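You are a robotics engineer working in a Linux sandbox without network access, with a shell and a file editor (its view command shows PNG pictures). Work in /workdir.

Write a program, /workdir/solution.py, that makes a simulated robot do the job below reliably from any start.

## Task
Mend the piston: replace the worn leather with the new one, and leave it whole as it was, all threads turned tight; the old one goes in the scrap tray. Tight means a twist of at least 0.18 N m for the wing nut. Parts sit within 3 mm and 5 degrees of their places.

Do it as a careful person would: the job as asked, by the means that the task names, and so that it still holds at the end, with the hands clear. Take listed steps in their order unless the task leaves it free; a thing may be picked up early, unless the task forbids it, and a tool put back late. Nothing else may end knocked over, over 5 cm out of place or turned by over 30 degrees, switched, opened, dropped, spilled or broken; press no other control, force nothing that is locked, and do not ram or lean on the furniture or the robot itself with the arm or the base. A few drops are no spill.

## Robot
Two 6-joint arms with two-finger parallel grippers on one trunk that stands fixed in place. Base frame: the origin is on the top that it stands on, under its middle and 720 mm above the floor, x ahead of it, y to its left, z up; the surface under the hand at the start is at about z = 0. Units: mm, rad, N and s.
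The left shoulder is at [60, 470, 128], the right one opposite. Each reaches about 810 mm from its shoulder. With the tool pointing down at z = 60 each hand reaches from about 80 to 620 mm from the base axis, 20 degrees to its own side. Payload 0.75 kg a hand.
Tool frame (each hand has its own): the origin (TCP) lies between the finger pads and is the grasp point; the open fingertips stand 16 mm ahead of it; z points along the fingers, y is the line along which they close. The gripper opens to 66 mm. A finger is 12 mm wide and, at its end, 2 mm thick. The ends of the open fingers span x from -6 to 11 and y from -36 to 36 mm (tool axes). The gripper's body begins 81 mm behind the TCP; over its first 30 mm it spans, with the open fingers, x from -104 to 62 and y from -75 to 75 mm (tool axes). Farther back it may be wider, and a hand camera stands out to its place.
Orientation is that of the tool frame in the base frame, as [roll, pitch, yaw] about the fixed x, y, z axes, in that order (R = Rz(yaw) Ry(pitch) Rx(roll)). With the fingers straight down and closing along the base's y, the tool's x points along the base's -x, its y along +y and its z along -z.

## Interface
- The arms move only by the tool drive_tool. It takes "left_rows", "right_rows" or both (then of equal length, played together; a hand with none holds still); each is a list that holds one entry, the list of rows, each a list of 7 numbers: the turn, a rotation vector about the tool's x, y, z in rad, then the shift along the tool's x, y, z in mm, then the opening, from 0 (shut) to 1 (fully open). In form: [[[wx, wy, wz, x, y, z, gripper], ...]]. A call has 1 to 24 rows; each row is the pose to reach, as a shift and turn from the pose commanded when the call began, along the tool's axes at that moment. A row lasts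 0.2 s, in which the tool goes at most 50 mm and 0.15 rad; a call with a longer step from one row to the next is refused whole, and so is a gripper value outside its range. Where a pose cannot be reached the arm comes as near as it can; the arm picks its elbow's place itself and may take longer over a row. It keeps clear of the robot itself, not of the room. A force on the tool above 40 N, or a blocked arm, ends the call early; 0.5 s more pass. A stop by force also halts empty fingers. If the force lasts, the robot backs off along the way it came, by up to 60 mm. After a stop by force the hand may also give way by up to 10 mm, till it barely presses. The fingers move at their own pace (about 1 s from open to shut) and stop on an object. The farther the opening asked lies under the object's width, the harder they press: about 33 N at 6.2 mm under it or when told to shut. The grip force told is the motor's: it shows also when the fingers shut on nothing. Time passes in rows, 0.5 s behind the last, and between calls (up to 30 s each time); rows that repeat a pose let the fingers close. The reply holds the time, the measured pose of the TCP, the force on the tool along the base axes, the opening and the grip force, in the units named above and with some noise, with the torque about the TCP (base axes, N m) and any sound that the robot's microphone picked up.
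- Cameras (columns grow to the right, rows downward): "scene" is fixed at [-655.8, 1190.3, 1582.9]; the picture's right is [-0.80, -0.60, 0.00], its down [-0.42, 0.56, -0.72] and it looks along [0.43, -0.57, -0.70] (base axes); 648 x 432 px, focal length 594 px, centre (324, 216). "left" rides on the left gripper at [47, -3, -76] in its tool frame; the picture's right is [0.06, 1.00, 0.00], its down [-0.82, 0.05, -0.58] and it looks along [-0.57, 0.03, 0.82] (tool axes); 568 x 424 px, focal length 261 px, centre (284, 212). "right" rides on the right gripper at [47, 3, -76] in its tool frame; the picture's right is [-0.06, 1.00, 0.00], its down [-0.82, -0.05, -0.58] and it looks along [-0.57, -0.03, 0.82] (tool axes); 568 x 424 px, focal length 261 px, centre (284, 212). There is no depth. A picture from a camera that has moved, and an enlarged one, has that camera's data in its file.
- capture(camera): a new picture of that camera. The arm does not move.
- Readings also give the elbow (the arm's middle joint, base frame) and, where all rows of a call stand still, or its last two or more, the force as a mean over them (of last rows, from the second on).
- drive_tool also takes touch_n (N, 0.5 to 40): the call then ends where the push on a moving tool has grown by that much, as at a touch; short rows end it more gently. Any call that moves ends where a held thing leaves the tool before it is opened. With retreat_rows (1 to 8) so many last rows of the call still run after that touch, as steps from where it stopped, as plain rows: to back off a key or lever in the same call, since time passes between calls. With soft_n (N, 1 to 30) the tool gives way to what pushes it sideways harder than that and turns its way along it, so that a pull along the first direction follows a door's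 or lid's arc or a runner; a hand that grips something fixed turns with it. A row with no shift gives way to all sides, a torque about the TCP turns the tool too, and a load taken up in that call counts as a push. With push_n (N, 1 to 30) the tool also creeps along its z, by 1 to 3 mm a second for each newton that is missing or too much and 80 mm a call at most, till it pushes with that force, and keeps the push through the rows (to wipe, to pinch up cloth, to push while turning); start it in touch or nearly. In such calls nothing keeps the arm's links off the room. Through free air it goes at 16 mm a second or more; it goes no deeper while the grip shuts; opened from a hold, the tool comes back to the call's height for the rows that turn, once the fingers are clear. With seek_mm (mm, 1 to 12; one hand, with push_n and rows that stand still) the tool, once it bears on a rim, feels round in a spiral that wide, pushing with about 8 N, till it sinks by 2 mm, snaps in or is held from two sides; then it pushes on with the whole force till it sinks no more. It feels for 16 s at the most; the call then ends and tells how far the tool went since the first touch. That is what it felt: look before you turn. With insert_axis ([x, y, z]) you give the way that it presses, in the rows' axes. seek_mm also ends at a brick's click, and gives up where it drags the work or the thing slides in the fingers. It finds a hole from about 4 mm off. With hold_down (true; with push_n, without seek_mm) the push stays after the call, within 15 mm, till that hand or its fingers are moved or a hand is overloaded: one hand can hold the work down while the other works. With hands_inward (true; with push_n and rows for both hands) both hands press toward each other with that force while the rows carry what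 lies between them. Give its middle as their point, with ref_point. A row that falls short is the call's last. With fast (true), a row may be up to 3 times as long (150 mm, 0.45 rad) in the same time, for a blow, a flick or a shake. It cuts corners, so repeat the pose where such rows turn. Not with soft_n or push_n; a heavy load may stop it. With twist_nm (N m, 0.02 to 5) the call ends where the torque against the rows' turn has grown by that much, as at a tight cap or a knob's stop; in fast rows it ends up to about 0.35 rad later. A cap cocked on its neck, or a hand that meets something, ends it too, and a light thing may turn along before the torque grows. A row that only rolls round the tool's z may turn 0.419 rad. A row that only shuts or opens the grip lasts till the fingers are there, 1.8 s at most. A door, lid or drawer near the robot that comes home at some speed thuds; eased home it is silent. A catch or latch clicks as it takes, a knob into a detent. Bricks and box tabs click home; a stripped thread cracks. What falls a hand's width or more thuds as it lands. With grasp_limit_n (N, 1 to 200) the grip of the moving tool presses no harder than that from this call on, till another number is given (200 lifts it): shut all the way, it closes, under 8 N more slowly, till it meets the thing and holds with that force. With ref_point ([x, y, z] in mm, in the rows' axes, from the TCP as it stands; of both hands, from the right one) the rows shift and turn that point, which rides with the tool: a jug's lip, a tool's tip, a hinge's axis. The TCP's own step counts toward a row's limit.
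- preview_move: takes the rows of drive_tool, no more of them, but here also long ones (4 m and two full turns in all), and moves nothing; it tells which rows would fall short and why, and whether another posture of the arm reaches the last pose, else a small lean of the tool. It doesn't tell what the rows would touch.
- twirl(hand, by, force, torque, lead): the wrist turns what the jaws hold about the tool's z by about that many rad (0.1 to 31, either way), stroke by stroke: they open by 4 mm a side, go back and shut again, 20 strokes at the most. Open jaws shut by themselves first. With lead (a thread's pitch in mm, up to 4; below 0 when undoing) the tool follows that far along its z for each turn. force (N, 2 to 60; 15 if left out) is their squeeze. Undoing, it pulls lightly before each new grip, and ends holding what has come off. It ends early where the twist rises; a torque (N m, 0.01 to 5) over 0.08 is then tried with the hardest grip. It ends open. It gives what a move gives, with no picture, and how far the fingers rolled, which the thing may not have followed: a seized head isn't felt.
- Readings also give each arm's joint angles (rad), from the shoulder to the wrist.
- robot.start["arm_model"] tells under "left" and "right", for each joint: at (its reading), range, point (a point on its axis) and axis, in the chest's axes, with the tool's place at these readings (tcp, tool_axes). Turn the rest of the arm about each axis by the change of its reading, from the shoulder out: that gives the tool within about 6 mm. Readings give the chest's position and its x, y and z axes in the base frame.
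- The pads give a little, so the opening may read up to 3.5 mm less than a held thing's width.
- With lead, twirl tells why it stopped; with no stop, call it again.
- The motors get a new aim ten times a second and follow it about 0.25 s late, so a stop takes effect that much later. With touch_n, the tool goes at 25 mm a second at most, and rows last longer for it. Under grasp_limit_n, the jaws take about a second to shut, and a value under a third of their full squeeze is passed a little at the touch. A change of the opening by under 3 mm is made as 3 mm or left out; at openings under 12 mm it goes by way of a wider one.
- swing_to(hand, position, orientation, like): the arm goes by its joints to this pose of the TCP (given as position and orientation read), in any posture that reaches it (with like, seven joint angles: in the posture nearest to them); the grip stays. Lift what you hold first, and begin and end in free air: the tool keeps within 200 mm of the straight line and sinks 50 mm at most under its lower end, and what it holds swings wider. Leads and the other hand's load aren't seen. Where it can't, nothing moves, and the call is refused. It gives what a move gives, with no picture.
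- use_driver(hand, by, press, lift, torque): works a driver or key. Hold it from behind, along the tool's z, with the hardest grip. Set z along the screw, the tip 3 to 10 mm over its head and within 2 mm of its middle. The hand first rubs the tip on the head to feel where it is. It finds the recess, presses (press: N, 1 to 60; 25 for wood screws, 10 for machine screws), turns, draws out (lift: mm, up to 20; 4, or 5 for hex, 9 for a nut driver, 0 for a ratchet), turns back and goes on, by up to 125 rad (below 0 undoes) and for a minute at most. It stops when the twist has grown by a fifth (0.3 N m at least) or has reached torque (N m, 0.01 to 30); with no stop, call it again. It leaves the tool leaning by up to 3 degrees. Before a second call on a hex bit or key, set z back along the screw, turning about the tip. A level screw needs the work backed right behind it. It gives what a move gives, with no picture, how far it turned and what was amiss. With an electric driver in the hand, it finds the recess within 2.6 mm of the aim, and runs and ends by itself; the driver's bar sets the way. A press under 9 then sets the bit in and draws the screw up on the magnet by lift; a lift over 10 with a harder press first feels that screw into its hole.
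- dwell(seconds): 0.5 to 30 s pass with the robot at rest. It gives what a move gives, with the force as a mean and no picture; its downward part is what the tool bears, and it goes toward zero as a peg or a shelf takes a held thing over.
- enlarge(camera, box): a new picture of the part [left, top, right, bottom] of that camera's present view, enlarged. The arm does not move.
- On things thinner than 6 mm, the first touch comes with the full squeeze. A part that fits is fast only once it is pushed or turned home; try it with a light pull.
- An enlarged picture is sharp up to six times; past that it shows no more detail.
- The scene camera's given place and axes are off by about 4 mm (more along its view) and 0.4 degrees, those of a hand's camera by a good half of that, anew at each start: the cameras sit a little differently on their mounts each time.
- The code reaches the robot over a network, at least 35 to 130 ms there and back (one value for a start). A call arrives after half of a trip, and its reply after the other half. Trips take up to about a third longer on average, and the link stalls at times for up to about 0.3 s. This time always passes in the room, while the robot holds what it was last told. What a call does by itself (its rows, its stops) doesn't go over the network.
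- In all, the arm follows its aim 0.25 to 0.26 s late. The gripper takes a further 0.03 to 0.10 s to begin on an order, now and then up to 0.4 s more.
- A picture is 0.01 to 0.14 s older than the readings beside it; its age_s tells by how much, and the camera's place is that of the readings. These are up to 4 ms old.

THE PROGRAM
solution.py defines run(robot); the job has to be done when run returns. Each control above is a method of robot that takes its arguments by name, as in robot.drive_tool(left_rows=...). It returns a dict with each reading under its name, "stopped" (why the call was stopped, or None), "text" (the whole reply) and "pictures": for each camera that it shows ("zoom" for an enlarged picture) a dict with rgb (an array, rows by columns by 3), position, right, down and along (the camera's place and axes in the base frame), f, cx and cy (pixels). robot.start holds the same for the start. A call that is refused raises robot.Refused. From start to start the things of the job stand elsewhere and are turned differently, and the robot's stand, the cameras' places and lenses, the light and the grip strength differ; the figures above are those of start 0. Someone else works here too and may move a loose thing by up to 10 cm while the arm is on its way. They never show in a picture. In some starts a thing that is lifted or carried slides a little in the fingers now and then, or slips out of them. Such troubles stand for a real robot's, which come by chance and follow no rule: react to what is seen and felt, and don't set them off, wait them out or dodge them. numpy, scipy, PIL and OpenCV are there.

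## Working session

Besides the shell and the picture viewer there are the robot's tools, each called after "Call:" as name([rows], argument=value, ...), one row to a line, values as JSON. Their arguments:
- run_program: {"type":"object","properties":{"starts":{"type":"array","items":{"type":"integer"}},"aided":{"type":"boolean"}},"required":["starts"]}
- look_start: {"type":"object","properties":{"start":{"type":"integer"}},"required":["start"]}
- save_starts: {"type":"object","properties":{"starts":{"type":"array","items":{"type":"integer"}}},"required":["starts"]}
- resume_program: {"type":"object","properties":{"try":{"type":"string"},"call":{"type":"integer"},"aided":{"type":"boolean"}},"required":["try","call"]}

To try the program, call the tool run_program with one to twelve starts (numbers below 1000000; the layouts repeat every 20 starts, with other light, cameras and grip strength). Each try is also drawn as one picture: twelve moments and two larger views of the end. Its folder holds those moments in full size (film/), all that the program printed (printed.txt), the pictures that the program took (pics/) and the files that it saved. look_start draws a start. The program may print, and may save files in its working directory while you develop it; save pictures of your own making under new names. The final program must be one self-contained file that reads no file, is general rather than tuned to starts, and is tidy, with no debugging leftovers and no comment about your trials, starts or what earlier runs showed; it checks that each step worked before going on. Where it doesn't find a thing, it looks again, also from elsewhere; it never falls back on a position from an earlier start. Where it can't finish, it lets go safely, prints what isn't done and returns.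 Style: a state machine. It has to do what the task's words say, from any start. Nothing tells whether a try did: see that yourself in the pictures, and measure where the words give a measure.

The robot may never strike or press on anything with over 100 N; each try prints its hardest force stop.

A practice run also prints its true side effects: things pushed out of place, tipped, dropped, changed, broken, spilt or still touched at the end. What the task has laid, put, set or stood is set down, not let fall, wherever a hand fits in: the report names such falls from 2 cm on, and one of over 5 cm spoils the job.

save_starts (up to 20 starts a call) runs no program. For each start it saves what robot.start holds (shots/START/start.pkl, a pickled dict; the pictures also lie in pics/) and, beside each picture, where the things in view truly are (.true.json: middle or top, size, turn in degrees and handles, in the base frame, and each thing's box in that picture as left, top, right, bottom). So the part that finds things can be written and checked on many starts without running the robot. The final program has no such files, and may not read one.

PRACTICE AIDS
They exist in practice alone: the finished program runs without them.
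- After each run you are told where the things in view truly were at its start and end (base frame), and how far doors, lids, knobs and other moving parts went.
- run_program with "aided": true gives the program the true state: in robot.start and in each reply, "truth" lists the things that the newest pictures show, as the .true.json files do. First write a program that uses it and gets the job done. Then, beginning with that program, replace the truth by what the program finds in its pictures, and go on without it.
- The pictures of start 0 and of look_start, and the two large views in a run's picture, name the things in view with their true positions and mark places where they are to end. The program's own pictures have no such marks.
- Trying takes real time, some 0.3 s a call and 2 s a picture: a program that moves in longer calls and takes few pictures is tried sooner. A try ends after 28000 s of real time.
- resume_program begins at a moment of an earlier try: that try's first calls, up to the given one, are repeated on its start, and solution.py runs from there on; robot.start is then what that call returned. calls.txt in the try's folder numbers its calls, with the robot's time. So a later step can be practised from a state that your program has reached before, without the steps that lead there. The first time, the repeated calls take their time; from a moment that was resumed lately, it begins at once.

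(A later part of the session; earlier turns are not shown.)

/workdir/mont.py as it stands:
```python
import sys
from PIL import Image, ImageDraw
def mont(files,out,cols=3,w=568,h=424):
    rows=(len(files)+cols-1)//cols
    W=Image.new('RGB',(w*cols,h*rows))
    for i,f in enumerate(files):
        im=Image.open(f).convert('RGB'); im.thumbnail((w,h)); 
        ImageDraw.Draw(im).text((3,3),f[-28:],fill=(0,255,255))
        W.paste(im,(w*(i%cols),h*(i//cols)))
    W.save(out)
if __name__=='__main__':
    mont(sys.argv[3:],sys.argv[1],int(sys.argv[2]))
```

View /workdir/tmp/a.png

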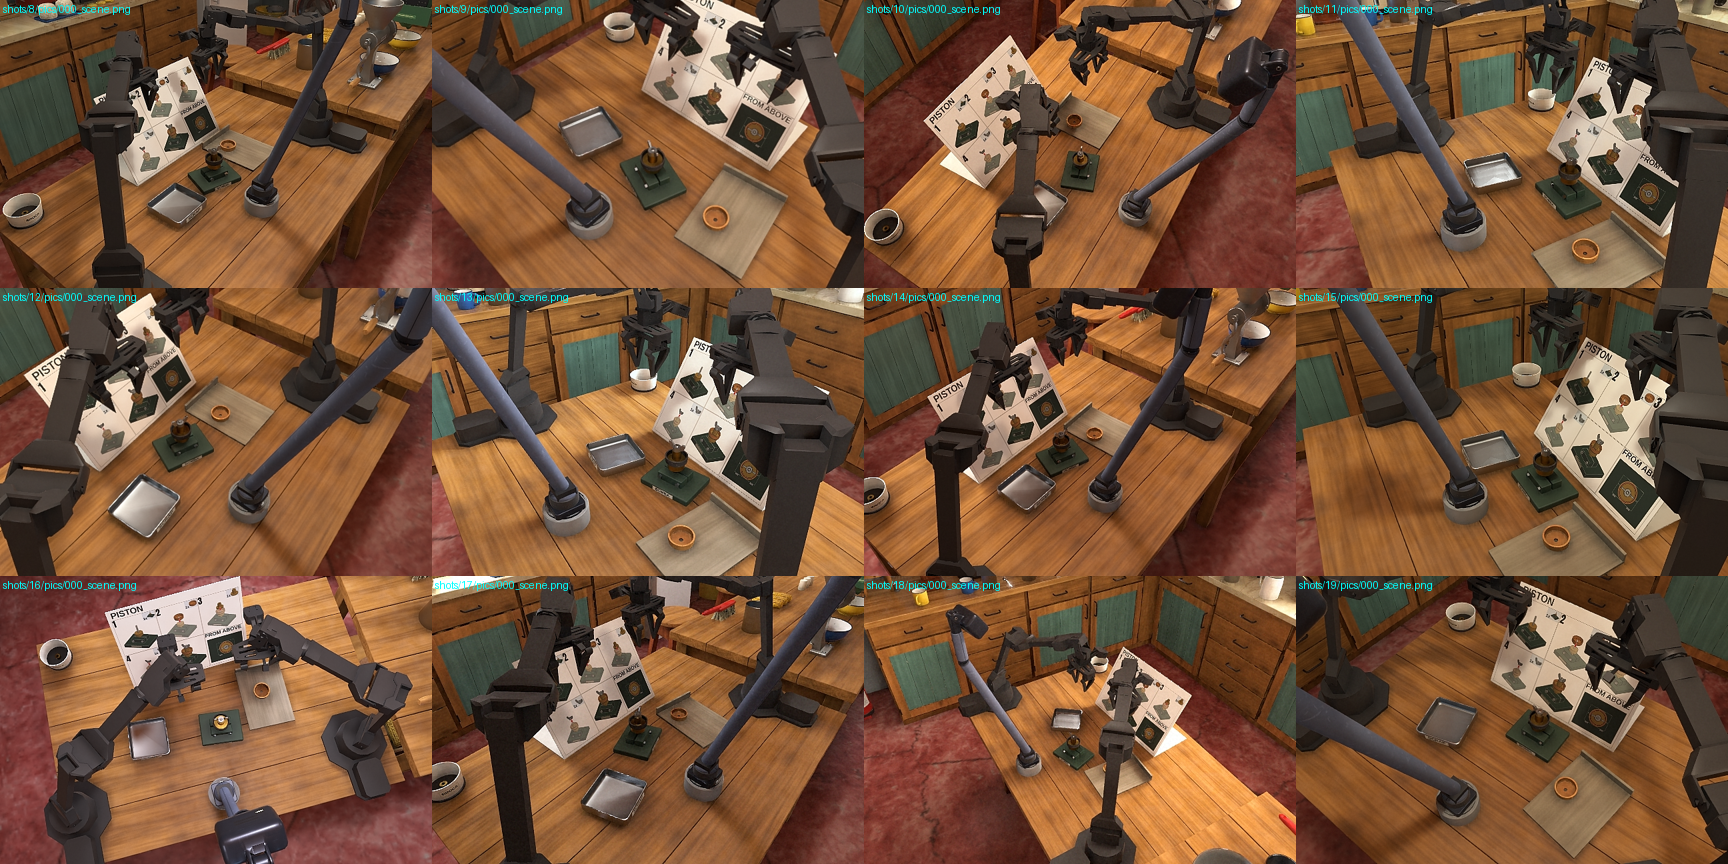

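```bash
cd /workdir; cat > devlib.py <<'EOF'
import pickle
import numpy as np
from scipy.spatial.transform import Rotation as Rot
np.set_printoptions(precision=2,suppress=True,linewidth=200)
LOG=[]
def pose(r,h):
    return np.array(r[h+'_position'],float), Rot.from_euler('xyz',r[h+'_orientation']).as_matrix()
def down(yaw,tilt=0):
    return (Rot.from_euler('z',yaw)*Rot.from_euler('y',tilt)).as_matrix()@np.diag([-1.,1,-1])
def px(cam,P):
    d=np.array(P)-cam['position']
    return cam['cx']+cam['f']*d@cam['right']/(d@cam['along']),cam['cy']+cam['f']*d@cam['down']/(d@cam['along'])
def keep(tag,r):
    LOG.append((tag,r)); return r
def dump():
    pickle.dump(LOG,open('log.pkl','wb'))
def zoom(robot,name,cam,P,half,tag=''):
    u,v=px(cam,P); H,W=cam['rgb'].shape[:2]; hh=half*H/W
    u=np.clip(u,half,W-half); v=np.clip(v,hh,H-hh)
    return keep(tag,robot.enlarge(camera=name,box=[int(u-half),int(v-hh),int(u+half),int(v+hh)]))
class Arm:
    def __init__(s,robot,h):
        s.r=robot;s.h=h;s.p,s.R=pose(robot.start,h);s.g=1;s.last=robot.start
    def show(s,r,tag=''):
        p,R=pose(r,s.h)
        print(tag,'t',r['clock'],'p',p,'dp',p-s.p,'dR',np.degrees(Rot.from_matrix(R@s.R.T).as_rotvec()),'F',r.get(s.h+'_mean force',r[s.h+'_wrist_force']),'M',r[s.h+'_moment'],'w',r[s.h+'_gripper_width'],r[s.h+'_finger_force'],'stop',r['stopped'])
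    def go(s,p=None,R=None,g=None,step=30,rstep=0.12,hold=2,tag='',**kw):
        p=s.p if p is None else p
        R=s.R if R is None else R
        g=s.g if g is None else g
        d=s.R.T@(np.array(p)-s.p); w=Rot.from_matrix(s.R.T@R).as_rotvec()
        n=int(max(1,np.ceil(np.linalg.norm(d)/step),np.ceil(np.linalg.norm(w)/rstep)))
        if n+hold>24:
            s.go(s.p+s.R@d/2,s.R@Rot.from_rotvec(w/2).as_matrix(),g,step,rstep,0,tag,**kw); return s.go(p,R,g,step,rstep,hold,tag,**kw)
        rows=[[*(w*k/n),*(d*k/n),g] for k in range(1,n+1)]
        rows+= [rows[-1]]*hold
        r=s.r.drive_tool(**{s.h+'_rows':[[list(map(float,x)) for x in rows]]},**kw)
        s.p=np.array(p,float);s.R=R;s.g=g;s.last=r
        s.show(r,tag)
        return r
    def settle(s,p,R,n=3):
        s.go(p,R)
        for i in range(n):
            q,Q=pose(s.last,s.h)
            print('   err',q-p,np.degrees(Rot.from_matrix(Q@R.T).as_rotvec()))
            s.go(s.p+(p-q),R@Q.T@s.R,hold=1)
        q,Q=pose(s.last,s.h)
        print('   err',q-p,np.degrees(Rot.from_matrix(Q@R.T).as_rotvec()))
EOF
cat > exp.py <<'EOF'
def run(robot):
    T={t['name']:t for t in robot.start['truth']}
    c=np.array(T['clamped piston rod']['centre']); c[2]=0
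    R=Arm(robot,'right');L=Arm(robot,'left')
    keep('start',robot.start)
    zoom(robot,'scene',robot.start['pictures']['scene'],c+[0,0,60],70,'scenezoom')
    L.go([200,300,276])
    R.go([130,-130,290]); keep('survey',robot.capture(camera='right'))
    for yaw,back,z,tilt in [(0,40,220,0),(0,40,165,0),(0,0,165,0),(45,40,165,0),(90,40,165,0),(135,40,165,0),(90,40,165,0),(0,40,165,0),(-45,40,165,0),(-85,40,165,0),(0,40,165,0),(0,10,165,0.3),(60,60,130,-0.5)]:
        y=np.radians(yaw)
        p=c+[-back*np.cos(y),-back*np.sin(y),z]
        if z==165 and back==0: R.settle(p,down(y,tilt),4)
        else: R.go(p,down(y,tilt))
        r=keep(f'v{yaw}_{back}_{z}_{tilt}',robot.capture(camera='right'))
        if yaw in(0,60,90): zoom(robot,'right',r['pictures']['right'],c+[0,0,80],110,'zoom')
    R.go([200,-200,200],down(0))
    for g in [1,.7,.4,.2,0]:
        R.go(g=g); r=keep(f'g{g}',robot.capture(camera='right'))
    keep('gz',robot.enlarge(camera='right',box=[204,110,364,230]))
    R.go(g=1)
    L.go([130,130,290]); keep('Lsurvey',robot.capture(camera='left'))
    for yaw,back,z,tilt in [(0,40,165,0),(-60,40,165,0),(-60,0,140,0)]:
        y=np.radians(yaw)
        p=c+[-back*np.cos(y),-back*np.sin(y),z+(10 if back==0 else 0)]
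        L.go(p,down(y,tilt))
        r=keep(f'L{yaw}_{back}_{z}_{tilt}',robot.capture(camera='left'))
    dump()
EOF
cat devlib.py exp.py > solution.py
```

```text
(no output)
```

Call:
run_program(starts=[1,9,13], aided=true)

```text
start 1: the program ran to its end; ended at 65 s after 64 calls; force stops 0; side effects: none; picture: runs/003_start1/film.png
truly, at the start (base frame, mm): clamped piston rod middle [225.0, -10.0, 59.0], turned -100.0 degrees; new leather middle [275.0, -207.0, 17.0], turned -74.0 degrees; brass follower middle [225.0, -10.0, 89.0], turned -100.0 degrees; wing nut middle [225.0, -10.0, 115.0], turned -100.0 degrees; worn leather middle [225.0, -10.0, 79.0], turned -100.0 degrees; plunger scrap top [254.0, 171.0, 4.0], turned -108.0 degrees; spares board middle [289.0, -213.0, 15.0], turned -101.0 degrees; scrap tray middle [254.0, 171.0, 14.0], turned -108.0 degrees; piston leaflet middle [533.0, -6.0, 133.0], turned -88.0 degrees
truly, at the end (base frame, mm): clamped piston rod middle [225.0, -10.0, 59.0], turned -100.0 degrees; new leather middle [275.0, -207.0, 17.0], turned -74.0 degrees; brass follower middle [225.0, -10.0, 89.0], turned -100.0 degrees; wing nut middle [225.0, -10.0, 115.0], turned -100.0 degrees; worn leather middle [225.0, -10.0, 79.0], turned -100.0 degrees; plunger scrap top [254.0, 171.0, 4.0], turned -108.0 degrees; spares board middle [289.0, -213.0, 15.0], turned -101.0 degrees; scrap tray middle [254.0, 171.0, 14.0], turned -108.0 degrees; piston leaflet middle [533.0, -6.0, 133.0], turned -88.0 degrees
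truly, parts that move: mailer right outer wall turns from 90 (shut) to 0 (open) degrees: 0 at the start, 0 to 0 on the way, 0 at the end
-49.6 155. ] dp [  1.8   0.4 -10. ] dR [-1.43  0.09  0.22] F [3.49, 7.5, 1.29] M [-0.12, 0.04, 0.02] w 66.0 0.0 stop None
 t 28.9 p [185.9 -12.3 166.2] dp [ 0.9 -2.3  1.2] dR [ 0.09 -0.57  0.21] F [-1.68, -6.92, -2.3] M [0.1, 0.0, 0.04] w 66.0 0.0 stop None
 t 31.6 p [195.6  17.5 165.9] dp [-1.12 -0.78  0.9 ] dR [-0.3  -0.43  0.22] F [-2.78, -8.86, -3.02] M [0.14, -0.04, -0.02] w 66.0 0.0 stop None
 t 33.8 p [219.5  28.5 165.9] dp [-2.01 -1.35  0.9 ] dR [ 0.04 -0.49  0.4 ] F [-3.07, -9.42, -3.15] M [0.06, -0.01, 0.03] w 66.0 0.0 stop None
 t 37.5 p [187.3  -7.6 152.4] dp [  2.3   2.4 -12.6] dR [-1.7   0.01 -0.49] F [1.95, 6.48, 0.59] M [0.13, -0.03, 0.03] w 66.0 0.1 stop None
 t 39.3 p [213.4  -9.8 167.5] dp [-1.6  0.2  2.5] dR [-0.09 -0.69 -0.06] F [-3.66, -8.29, -2.91] M [0.08, -0.07, -0.04] w 66.0 0.1 stop None
 t 42.7 p [195.  -62.5 122.9] dp [ 0.   -0.54 -7.1 ] dR [-1.14 -0.26  0.  ] F [1.8, 5.12, -0.05] M [-0.11, 0.0, -0.01] w 66.0 0.1 stop None
 t 45.9 p [ 199.2 -199.8  191.5] dp [-0.8  0.2 -8.5] dR [-1.3   0.22  0.44] F [0.02, 0.22, -3.44] M [0.11, -0.13, 0.04] w 66.0 0.1 stop None
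 t 47.1 p [ 199.4 -199.6  192. ] dp [-0.6  0.4 -8. ] dR [-1.18  0.23  0.38] F [0.06, 0.73, -2.96] M [0.13, -0.05, 0.01] w 66.0 0.0 stop None
 t 48.6 p [ 199.4 -199.5  192.6] dp [-0.6  0.5 -7.4] dR [-1.01  0.28  0.21] F [0.19, 1.55, -2.15] M [-0.01, 0.0, 0.03] w 46.0 0.0 stop None
 t 50.2 p [ 199.6 -199.4  193. ] dp [-0.4  0.6 -7. ] dR [-0.89  0.28  0.21] F [0.7, 0.44, -2.3] M [0.12, -0.03, 0.01] w 26.0 0.1 stop None
 t 51.7 p [ 199.8 -199.3  193.5] dp [-0.2  0.7 -6.5] dR [-0.89  0.23  0.21] F [0.8, 0.97, -1.76] M [0.02, 0.05, -0.02] w 13.0 0.1 stop None
 t 53.3 p [ 199.8 -199.2  194.1] dp [-0.2  0.8 -5.9] dR [-0.78  0.11  0.21] F [0.48, 0.77, -1.36] M [0.01, 0.03, 0.0] w 0.0 25.2 stop None
 t 55.5 p [ 199.9 -199.4  194.4] dp [-0.1  0.6 -5.6] dR [-0.78 -0.    0.21] F [1.5, 2.09, -0.27] M [-0.1, 0.1, 0.04] w 66.0 0.1 stop None
 t 57.9 p [127.6 132.4 293.1] dp [-2.4  2.4  3.1] dR [-0.64 -0.4  -0.06] F [-0.62, 3.77, -3.56] M [-0.14, 0.01, -0.04] w 66.0 0.0 stop None
 t 60.4 p [184.1  -9.1 168.3] dp [-0.9  0.9  3.3] dR [ 0.32 -0.12 -0.21] F [-1.61, 6.13, -1.85] M [0.14, 0.07, -0.02] w 66.0 0.1 stop None
 t 63.2 p [204.1  22.7 155.4] dp [-0.9  -1.94 -9.6 ] dR [1.29 0.18 0.2 ] F [2.1, -6.84, 0.68] M [0.01, 0.02, -0.01] w 66.0 0.0 stop None
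 t 64.7 p [223.7  -8.9 153.5] dp [-1.3  1.1  3.5] dR [-0.24 -0.38  0.09] F [-2.05, 6.84, -1.98] M [-0.15, -0.01, 0.01] w 66.0 0.1 stop None

start 9: the program ran to its end; ended at 63 s after 64 calls; force stops 0; side effects: none; picture: runs/003_start9/film.png
truly, at the start (base frame, mm): clamped piston rod middle [170.0, -26.0, 59.0], turned -110.0 degrees; new leather middle [183.0, -203.0, 17.0], turned -143.0 degrees; brass follower middle [170.0, -26.0, 89.0], turned -110.0 degrees; wing nut middle [170.0, -26.0, 115.0], turned -110.0 degrees; worn leather middle [170.0, -26.0, 79.0], turned -110.0 degrees; plunger scrap top [158.0, 181.0, 4.0], turned -106.0 degrees; piston leaflet middle [472.0, -2.0, 133.0], turned -88.0 degrees; spares board middle [214.0, -225.0, 15.0], turned -82.0 degrees; scrap tray middle [158.0, 181.0, 14.0], turned -106.0 degrees
truly, at the end (base frame, mm): clamped piston rod middle [170.0, -26.0, 59.0], turned -110.0 degrees; new leather middle [183.0, -203.0, 17.0], turned -143.0 degrees; brass follower middle [170.0, -26.0, 89.0], turned -110.0 degrees; wing nut middle [170.0, -26.0, 115.0], turned -110.0 degrees; worn leather middle [170.0, -26.0, 79.0], turned -110.0 degrees; plunger scrap top [158.0, 181.0, 4.0], turned -106.0 degrees; spares board middle [214.0, -225.0, 15.0], turned -82.0 degrees; scrap tray middle [158.0, 181.0, 14.0], turned -106.0 degrees; piston leaflet middle [472.0, -2.0, 133.0], turned -88.0 degrees
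truly, parts that move: mailer right outer wall turns from 90 (shut) to 0 (open) degrees: 0 at the start, 0 to 0 on the way, 0 at the end; mailer right inner wall turns from 90 (shut) to 0 (open) degrees: 0 at the start, 0 to 0 on the way, 0 at the end
.  156.5] dp [ 1.9  1.  -8.5] dR [-1.09 -0.09 -0.01] F [2.25, 6.37, 0.8] M [0.02, 0.03, 0.04] w 66.1 0.0 stop None
 t 28.2 p [130.8 -27.7 167.3] dp [ 0.8 -1.7  2.3] dR [ 0.03 -0.69 -0.03] F [-0.61, -6.07, -1.92] M [0.02, 0.04, -0.02] w 66.1 0.0 stop None
 t 30.7 p [141.2   1.3 167.3] dp [-0.52 -0.98  2.3 ] dR [-0.14 -0.59  0.28] F [-1.4, -6.99, -2.13] M [0.1, -0.02, 0.02] w 66.1 0.0 stop None
 t 33.0 p [164.5  13.6 167.6] dp [-2.01 -0.25  2.6 ] dR [ 0.05 -0.6   0.4 ] F [-1.57, -7.49, -2.27] M [0.04, 0.02, 0.0] w 66.1 0.1 stop None
 t 36.6 p [131.9 -24.2 153.5] dp [  1.9   1.8 -11.5] dR [-1.81 -0.28 -0.38] F [1.56, 7.65, 1.02] M [-0.11, 0.03, -0.01] w 66.1 0.1 stop None
 t 38.3 p [158.7 -26.2 166.9] dp [-1.3 -0.2  1.9] dR [ 0.09 -0.92  0.18] F [-2.32, -6.46, -1.76] M [0.12, -0.11, -0.06] w 66.1 0.1 stop None
 t 41.7 p [141.4 -77.1 124.4] dp [ 1.4   0.86 -5.6 ] dR [-0.81 -0.03 -0.55] F [0.78, 5.42, -0.39] M [-0.13, -0.01, -0.07] w 66.1 0.0 stop None
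 t 44.8 p [ 199.7 -200.4  193.6] dp [-0.3 -0.4 -6.4] dR [-1.01  0.23  0.38] F [0.4, 0.56, -3.01] M [0.06, -0.11, 0.04] w 66.1 0.1 stop None
 t 46.0 p [ 199.8 -200.4  194.1] dp [-0.2 -0.4 -5.9] dR [-0.89  0.23  0.38] F [0.16, 0.96, -2.84] M [0.07, -0.08, 0.02] w 66.1 0.0 stop None
 t 47.6 p [ 200.1 -200.5  194.6] dp [ 0.1 -0.5 -5.4] dR [-0.78  0.28  0.32] F [0.48, 1.72, -2.0] M [0.01, -0.04, 0.02] w 46.1 0.1 stop None
 t 49.1 p [ 200.3 -200.5  195. ] dp [ 0.3 -0.5 -5. ] dR [-0.78  0.23 -0.2 ] F [0.62, 1.45, -2.02] M [0.02, 0.0, 0.04] w 26.1 0.1 stop None
 t 50.6 p [ 200.4 -200.3  195.3] dp [ 0.4 -0.3 -4.7] dR [-0.78  0.12 -0.09] F [1.36, 2.09, -0.76] M [0.01, -0.01, 0.0] w 13.0 0.0 stop None
 t 52.0 p [ 200.1 -201.2  195.9] dp [ 0.1 -1.2 -4.1] dR [-0.89  0.23 -0.2 ] F [0.46, 0.5, -1.78] M [0.03, -0.01, -0.02] w 0.0 25.7 stop None
 t 54.1 p [ 200.2 -200.7  196.1] dp [ 0.2 -0.7 -3.9] dR [-0.72  0.12 -0.21] F [1.07, 1.61, -0.55] M [-0.09, 0.06, 0.02] w 66.1 0.0 stop None
 t 56.5 p [128.8 133.9 292.5] dp [-1.2  3.9  2.5] dR [-0.52 -0.4  -0.11] F [-1.01, 4.91, -4.08] M [-0.15, 0.02, -0.01] w 66.1 0.1 stop None
 t 59.0 p [130.2 -22.8 168.3] dp [0.2 3.2 3.3] dR [ 0.32 -0.23 -0.21] F [-0.77, 7.55, -2.22] M [0.11, 0.09, 0.0] w 66.1 0.1 stop None
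 t 61.8 p [150.3   7.3 154.9] dp [  0.3   -1.34 -10.1 ] dR [ 1.4  -0.02  0.37] F [1.58, -8.99, 1.44] M [0.12, 0.01, 0.0] w 66.1 0.0 stop None
 t 63.3 p [169.  -24.2 153.5] dp [-1.   1.8  3.5] dR [-0.48 -0.32 -0.19] F [-1.73, 8.41, -2.55] M [-0.12, -0.03, 0.01] w 66.1 0.0 stop None

start 13: the program ran to its end; ended at 64 s after 64 calls; force stops 0; side effects: none; picture: runs/003_start13/film.png
truly, at the start (base frame, mm): clamped piston rod middle [274.0, -43.0, 59.0], turned -73.0 degrees; new leather middle [166.0, -199.0, 17.0], turned -83.0 degrees; brass follower middle [274.0, -43.0, 89.0], turned -73.0 degrees; wing nut middle [274.0, -43.0, 115.0], turned -73.0 degrees; worn leather middle [274.0, -43.0, 79.0], turned -73.0 degrees; plunger scrap top [204.0, 131.0, 4.0], turned -99.0 degrees; scrap tray middle [204.0, 131.0, 14.0], turned -99.0 degrees; piston leaflet middle [466.0, -24.0, 133.0], turned -89.0 degrees; spares board middle [197.0, -224.0, 15.0], turned -89.0 degrees
truly, at the end (base frame, mm): clamped piston rod middle [274.0, -43.0, 59.0], turned -73.0 degrees; new leather middle [166.0, -199.0, 17.0], turned -83.0 degrees; brass follower middle [274.0, -43.0, 89.0], turned -73.0 degrees; wing nut middle [274.0, -43.0, 115.0], turned -73.0 degrees; worn leather middle [274.0, -43.0, 79.0], turned -73.0 degrees; plunger scrap top [204.0, 131.0, 4.0], turned -99.0 degrees; spares board middle [197.0, -224.0, 15.0], turned -89.0 degrees; piston leaflet middle [466.0, -24.0, 133.0], turned -89.0 degrees; scrap tray middle [204.0, 131.0, 14.0], turned -99.0 degrees
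2] dp [ 2.3  0.1 -9.8] dR [-1.32  0.49  0.1 ] F [3.68, 6.32, 1.02] M [-0.14, 0.05, 0.0] w 65.9 0.1 stop None
 t 28.4 p [234.8 -43.9 167.7] dp [ 0.8 -0.9  2.7] dR [ 0.03 -0.4   0.09] F [-1.83, -4.72, -1.31] M [-0.09, 0.07, -0.01] w 65.9 0.0 stop None
 t 31.0 p [246.  -15.5 167.6] dp [ 0.28 -0.78  2.6 ] dR [ 0.19 -0.51  0.28] F [-2.51, -6.77, -1.89] M [0.09, -0.01, 0.02] w 65.9 0.0 stop None
 t 33.2 p [269.7  -3.4 167.7] dp [-0.81 -0.25  2.7 ] dR [ 0.03 -0.38  0.05] F [-3.11, -7.23, -1.95] M [0.16, -0.05, 0.01] w 65.9 0.1 stop None
 t 36.9 p [235.1 -42.4 153.4] dp [  1.1   0.6 -11.6] dR [-1.69  0.4  -0.26] F [3.3, 7.23, 0.99] M [-0.13, 0.12, -0.01] w 65.9 0.1 stop None
 t 38.6 p [262.8 -43.2 167.3] dp [-1.2 -0.2  2.3] dR [ 0.2  -0.52 -0.03] F [-3.63, -5.76, -2.12] M [0.09, -0.09, -0.04] w 65.9 0.0 stop None
 t 42.0 p [244.7 -94.2 123.5] dp [ 0.7   0.76 -6.5 ] dR [-1.28  0.53 -0.42] F [2.33, 4.38, -0.49] M [-0.13, 0.11, -0.05] w 65.9 0.1 stop None
 t 45.2 p [ 199.9 -199.6  193.1] dp [-0.1  0.4 -6.9] dR [-1.01  0.4   0.32] F [0.28, 0.56, -2.87] M [0.09, -0.1, 0.02] w 65.9 0.1 stop None
 t 46.4 p [ 200.  -199.5  193.5] dp [ 0.   0.5 -6.5] dR [-1.01  0.4   0.32] F [-0.09, 0.97, -2.52] M [0.11, -0.09, 0.02] w 65.9 0.1 stop None
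 t 47.8 p [ 200.1 -199.8  194. ] dp [ 0.1  0.2 -6. ] dR [-1.01  0.17 -0.09] F [0.7, 1.19, -2.16] M [0.15, -0.08, 0.03] w 45.9 0.1 stop None
 t 49.5 p [ 199.9 -199.7  194.4] dp [-0.1  0.3 -5.6] dR [-0.89  0.29 -0.2 ] F [1.09, 2.42, -1.01] M [0.02, -0.04, 0.0] w 25.9 0.0 stop None
 t 51.0 p [ 200.3 -199.8  194.9] dp [ 0.3  0.2 -5.1] dR [-1.01  0.06 -0.21] F [1.13, 1.64, -1.2] M [0.09, 0.03, 0.03] w 13.0 0.1 stop None
 t 52.5 p [ 200.1 -199.7  195.1] dp [ 0.1  0.3 -4.9] dR [-0.89  0.17 -0.2 ] F [1.38, 2.96, -0.45] M [-0.08, 0.01, 0.0] w 0.0 20.5 stop None
 t 54.6 p [ 200.2 -199.8  195.3] dp [ 0.2  0.2 -4.7] dR [-0.78  0.17 -0.2 ] F [1.46, 3.15, 0.12] M [-0.1, 0.0, -0.03] w 65.6 0.0 stop None
 t 57.0 p [129.7 133.9 290.5] dp [-0.3  3.9  0.5] dR [-0.29 -0.29 -0.07] F [-0.77, 4.99, -4.33] M [-0.13, -0.03, -0.01] w 65.9 0.1 stop None
 t 59.6 p [231.8 -44.7 168.1] dp [-2.2 -1.7  3.1] dR [-0.32 -0.23 -0.26] F [-3.6, 10.43, -3.81] M [-0.14, -0.02, 0.03] w 65.9 0.0 stop None
 t 62.5 p [253.5 -10.6 150. ] dp [ -0.5   -2.24 -15.  ] dR [1.48 0.42 0.32] F [4.04, -11.04, 2.49] M [0.11, 0.04, 0.0] w 65.9 0.0 stop None
 t 64.0 p [272.7 -44.1 152.4] dp [-1.3 -1.1  2.4] dR [-0.05 -0.26  0.26] F [-4.5, 10.38, -3.26] M [-0.06, -0.03, 0.02] w 65.9 0.1 stop None
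```

```bash
cd /workdir; ls runs/003_start1; head -22 runs/003_start1/printed.txt; python3 -c "
import pickle
from PIL import Image
from mont import mont
L=pickle.load(open('runs/003_start1/log.pkl','rb'))
fs=[]
for i,(t,r) in enumerate(L):
    for c,p in r['pictures'].items():
        if t=='start': continue
        f=f'tmp/{i}_{t}.png'; Image.fromarray(p['rgb']).save(f); fs.append(f)
print(len(fs))
mont(fs[1:21],'tmp/a.png',5,w=380,h=284)
mont(fs[-10:],'tmp/b.png',4,w=480,h=358)
"
```

```text
calls.txt
film
film.png
log.pkl
pics
printed.txt
solution.py
 t 2.9 p [201.9 299.  275. ] dp [ 1.9 -1.  -1. ] dR [-0.52 -0.17  0.06] F [1.99, -2.62, 1.55] M [-0.14, -0.1, 0.03] w 66.0 0.1 stop None
 t 5.3 p [ 130.1 -127.2  280.8] dp [ 0.1  2.8 -9.2] dR [-1.49 -0.23  0.01] F [0.36, 2.08, -1.04] M [0.16, -0.02, 0.03] w 66.0 0.0 stop None
 t 7.5 p [182.4 -10.7 221.7] dp [-2.6 -0.7  1.7] dR [-0.21 -0.4  -0.09] F [-2.13, -7.68, -2.99] M [0.04, -0.01, -0.01] w 66.0 0.0 stop None
 t 9.1 p [184.6  -8.2 162.9] dp [-0.4  1.8 -2.1] dR [-0.61 -0.29 -0.09] F [0.77, 4.89, 1.7] M [-0.11, 0.02, -0.01] w 66.0 0.1 stop None
 t 10.7 p [224.  -11.2 166.9] dp [-1.  -1.2  1.9] dR [-0.21 -0.46 -0.09] F [-3.05, -7.51, -2.78] M [0.13, -0.1, -0.01] w 66.0 0.1 stop None
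   err [-1.  -1.2  1.9] [-0.21 -0.46 -0.09]
 t 11.7 p [225.3  -9.9 166.7] dp [-0.7 -1.1  3.6] dR [ 0.11 -0.63 -0.3 ] F [-0.7, -2.3, 0.4] M [-0.16, 0.01, 0.0] w 66.0 0.0 stop None
   err [0.3 0.1 1.7] [ 0.32 -0.17 -0.21]
 t 12.8 p [225.3  -9.7 165.4] dp [-0.4 -0.8  4. ] dR [ 0.32 -0.63  0.02] F [-0.6, -2.5, 0.2] M [-0.11, 0.01, -0.05] w 66.0 0.1 stop None
   err [0.3 0.3 0.4] [0.21 0.   0.32]
 t 13.8 p [225.9  -9.7 164.5] dp [ 0.5 -0.5  3.5] dR [ 0.41 -0.75 -0.07] F [-1.4, -4.6, -0.9] M [0.15, -0.01, 0.02] w 66.0 0.1 stop None
   err [ 0.9  0.3 -0.5] [ 0.09 -0.11 -0.09]
 t 14.8 p [225.9  -9.7 164.4] dp [ 1.4 -0.2  2.9] dR [ 0.5  -0.86 -0.27] F [0.7, -3.2, 0.0] M [0.12, -0.04, 0.03] w 66.0 0.0 stop None
   err [ 0.9  0.3 -0.6] [ 0.09 -0.11 -0.21]
 t 17.4 p [198.9 -36.8 153.4] dp [  2.18   1.48 -11.6 ] dR [-1.4  -0.1  -0.38] F [2.42, 7.76, 1.89] M [-0.11, 0.05, -0.01] w 66.0 0.1 stop None
 t 19.9 p [224.7 -47.7 154.5] dp [ -0.3   2.3 -10.5] dR [-1.49  0.03 -0.01] F [2.59, 7.1, 0.9] M [0.02, 0.02, -0.01] w 66.0 0.0 stop None
 t 22.4 p [252.1 -40.  167.2] dp [-1.18 -1.72  2.2 ] dR [ 0.19 -0.51 -0.21] F [-3.22, -6.91, -2.6] M [0.1, -0.07, -0.02] w 66.0 0.1 stop None
 t 24.9 p [226.8 -49.6 155. ] dp [  1.8   0.4 -10. ] dR [-1.43  0.09  0.22] F [3.49, 7.5, 1.29] M [-0.12, 0.04, 0.02] w 66.0 0.0 stop None
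 t 28.9 p [185.9 -12.3 166.2] dp [ 0.9 -2.3  1.2] dR [ 0.09 -0.57  0.21] F [-1.68, -6.92, -2.3] M [0.1, 0.0, 0.04] w 66.0 0.0 stop None
 t 31.6 p [195.6  17.5 165.9] dp [-1.12 -0.78  0.9 ] dR [-0.3  -0.43  0.22] F [-2.78, -8.86, -3.02] M [0.14, -0.04, -0.02] w 66.0 0.0 stop None
 t 33.8 p [219.5  28.5 165.9] dp [-2.01 -1.35  0.9 ] dR [ 0.04 -0.49  0.4 ] F [-3.07, -9.42, -3.15] M [0.06, -0.01, 0.03] w 66.0 0.0 stop None
 t 37.5 p [187.3  -7.6 152.4] dp [  2.3   2.4 -12.6] dR [-1.7   0.01 -0.49] F [1.95, 6.48, 0.59] M [0.13, -0.03, 0.03] w 66.0 0.1 stop None
34
```

View /workdir/tmp/a.png

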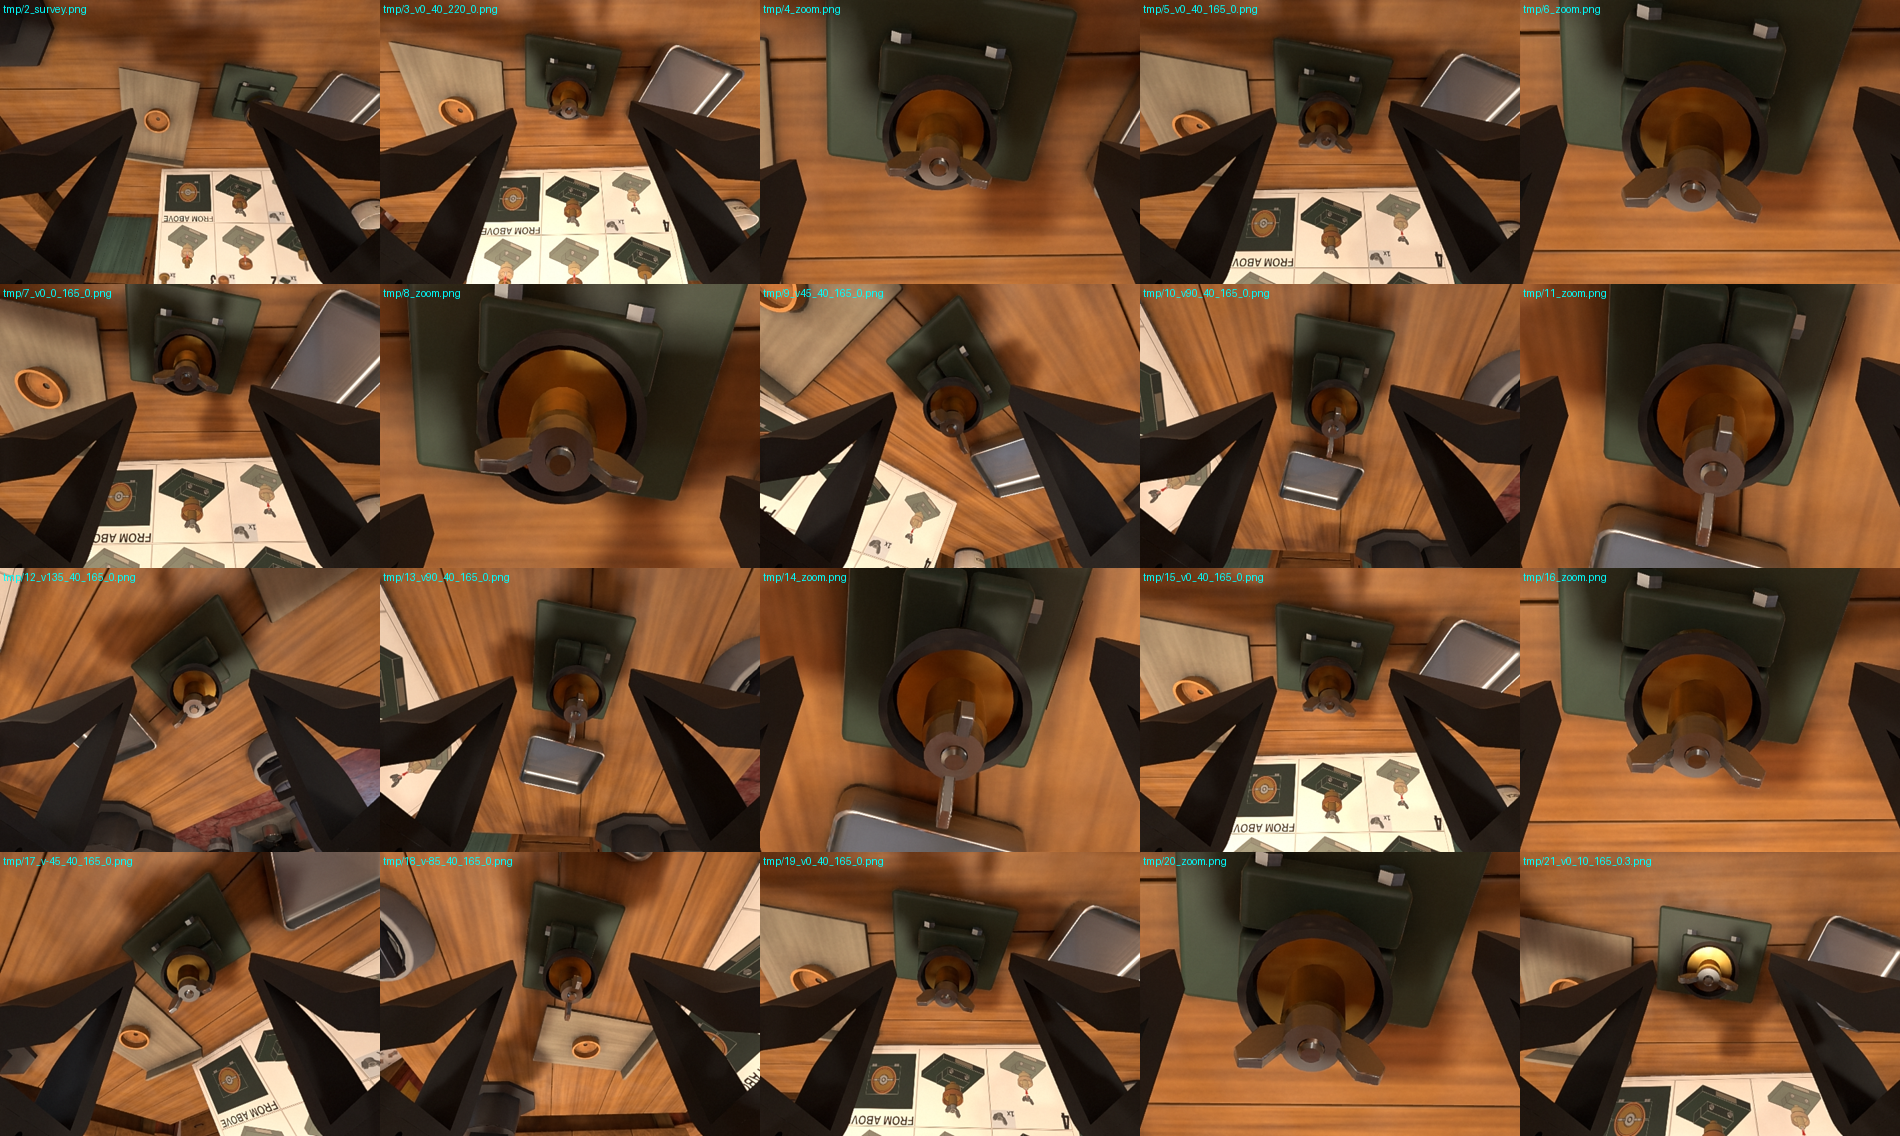

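View /workdir/tmp/b.png

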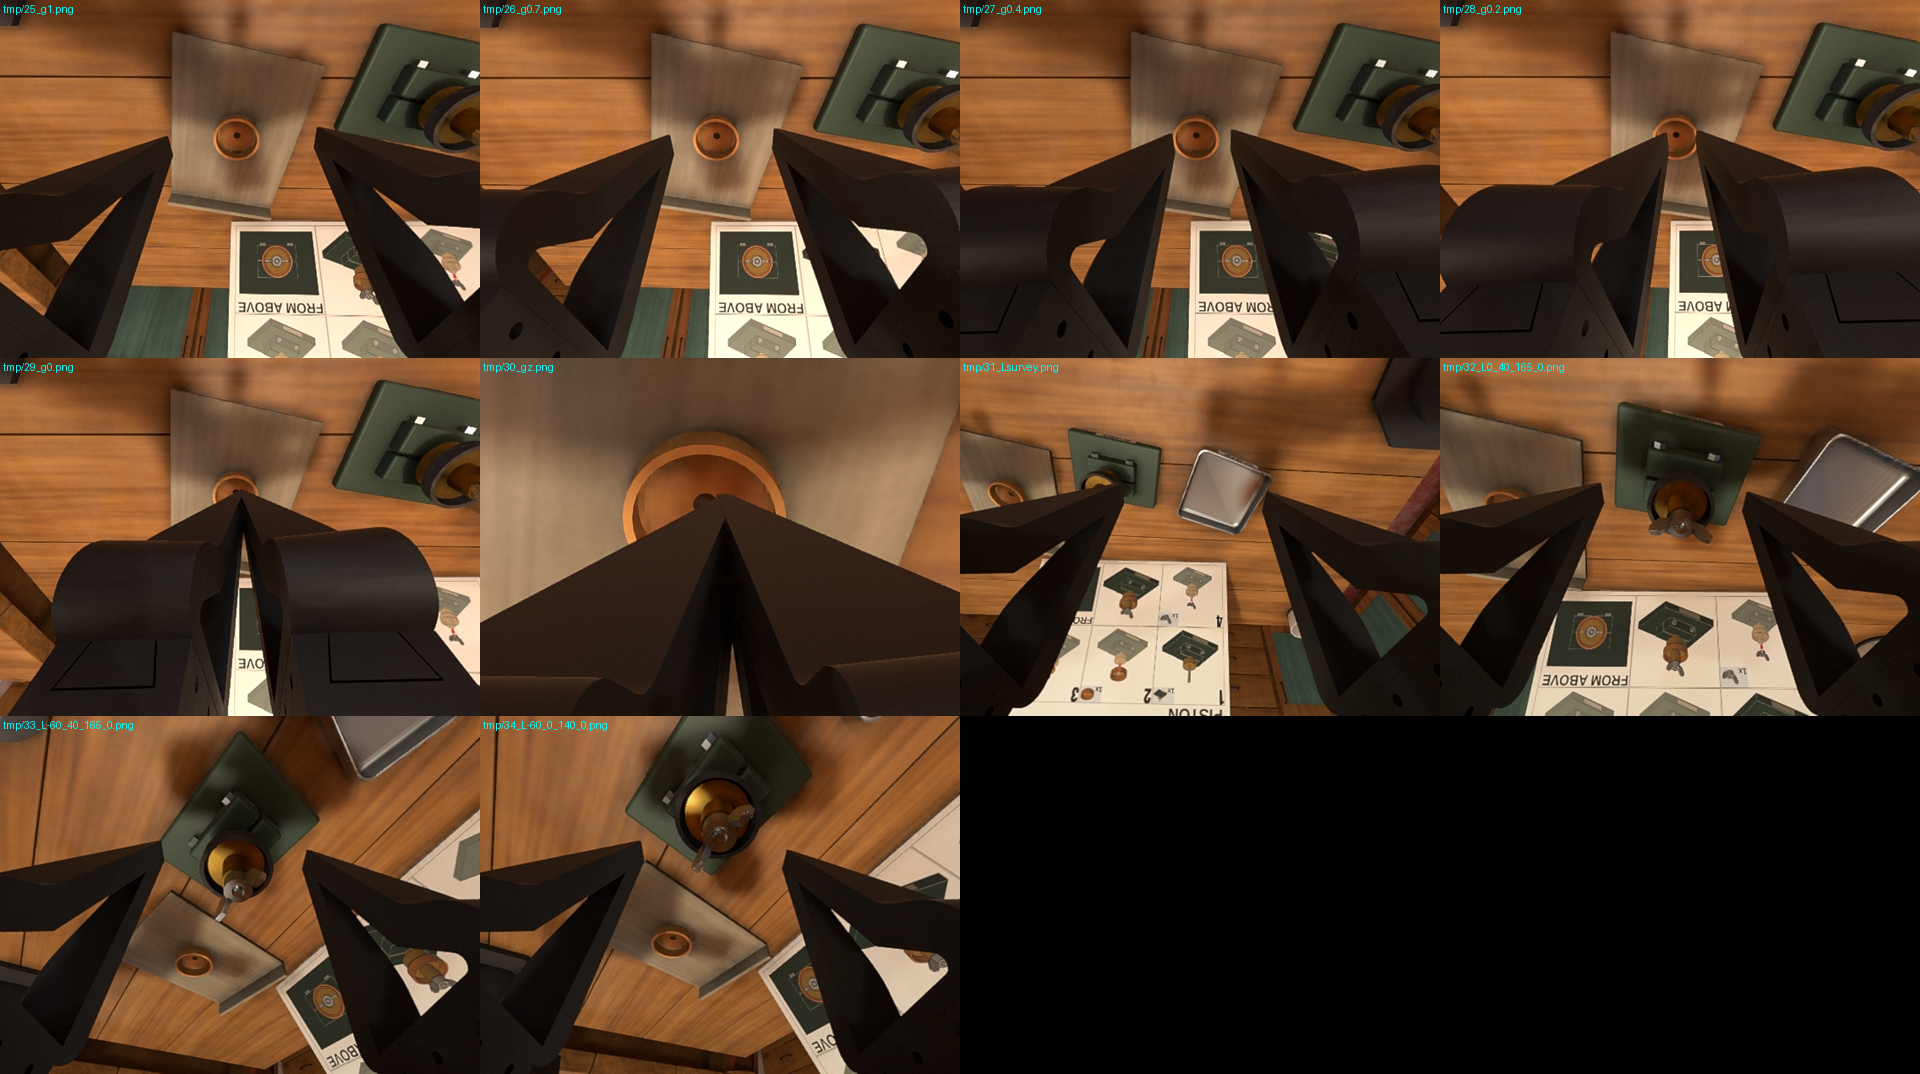

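```bash
cd /workdir; cat > geo.py <<'EOF'
import numpy as np, cv2, pickle
from scipy.spatial.transform import Rotation as Rot
from scipy.optimize import least_squares
np.set_printoptions(precision=2,suppress=True,linewidth=200)
def proj(cam,P):
    d=np.asarray(P,float)-cam['position']
    z=d@cam['along']
    return np.stack([cam['cx']+cam['f']*(d@cam['right'])/z,cam['cy']+cam['f']*(d@cam['down'])/z],-1)
def circ(r,z,n=90):
    a=np.linspace(0,2*np.pi,n); return np.c_[r*np.cos(a),r*np.sin(a),np.full(n,z)]
def rect(a,b,z): return np.array([[a,b,z],[-a,b,z],[-a,-b,z],[a,-b,z],[a,b,z]],float)
def draw(cam,lines,T=lambda P:P,S=2,gain=1.0,col=(0,255,255)):
    im=cv2.resize(np.clip(255*(cam['rgb']/255.)**gain,0,255).astype(np.uint8),None,fx=S,fy=S,interpolation=cv2.INTER_CUBIC)
    for l in lines:
        uv=proj(cam,T(l))*S-0.5
        cv2.polylines(im,[np.round(uv*16).astype(np.int32)],False,col,1,cv2.LINE_AA,4)
    return im
def save(f,im): cv2.imwrite(f,im[...,::-1])
EOF
cat > t1.py <<'EOF'
from geo import *
import json
from PIL import Image
cam={k:np.array(v) for k,v in json.load(open('runs/002_start1/pics/001_zoom.json')).items()}
cam['rgb']=np.array(Image.open('runs/002_start1/pics/001_zoom.png').convert('RGB'))
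R=Rot.from_euler('z',-100,degrees=True).as_matrix()
c=np.array([225,-10,0.])
uv=proj(cam,c+[0,0,118]); print(uv)
cam['cx']=cam['cx']+319-uv[0]; cam['cy']=cam['cy']+125.5-uv[1]
wing=np.array([[9,0,106],[18,0,112],[23,0,121],[22,0,126],[16,0,125],[9,0,115]],float)
lines=[circ(28,88),circ(24,88),circ(28,70),circ(22,80),circ(11,80),circ(11,104),circ(9.5,115),circ(9.5,104),circ(4,116.5),circ(2.8,118),circ(22,56),rect(70,55,12),rect(70,55,0),rect(38,25,40),wing,wing*[-1,1,1]]
save('tmp/a.png',draw(cam,lines,lambda P:P@R.T+c,S=3,gain=.7)[150:1296,150:1850])
EOF
python3 t1.py
```

```text
[321.75 134.57]
```

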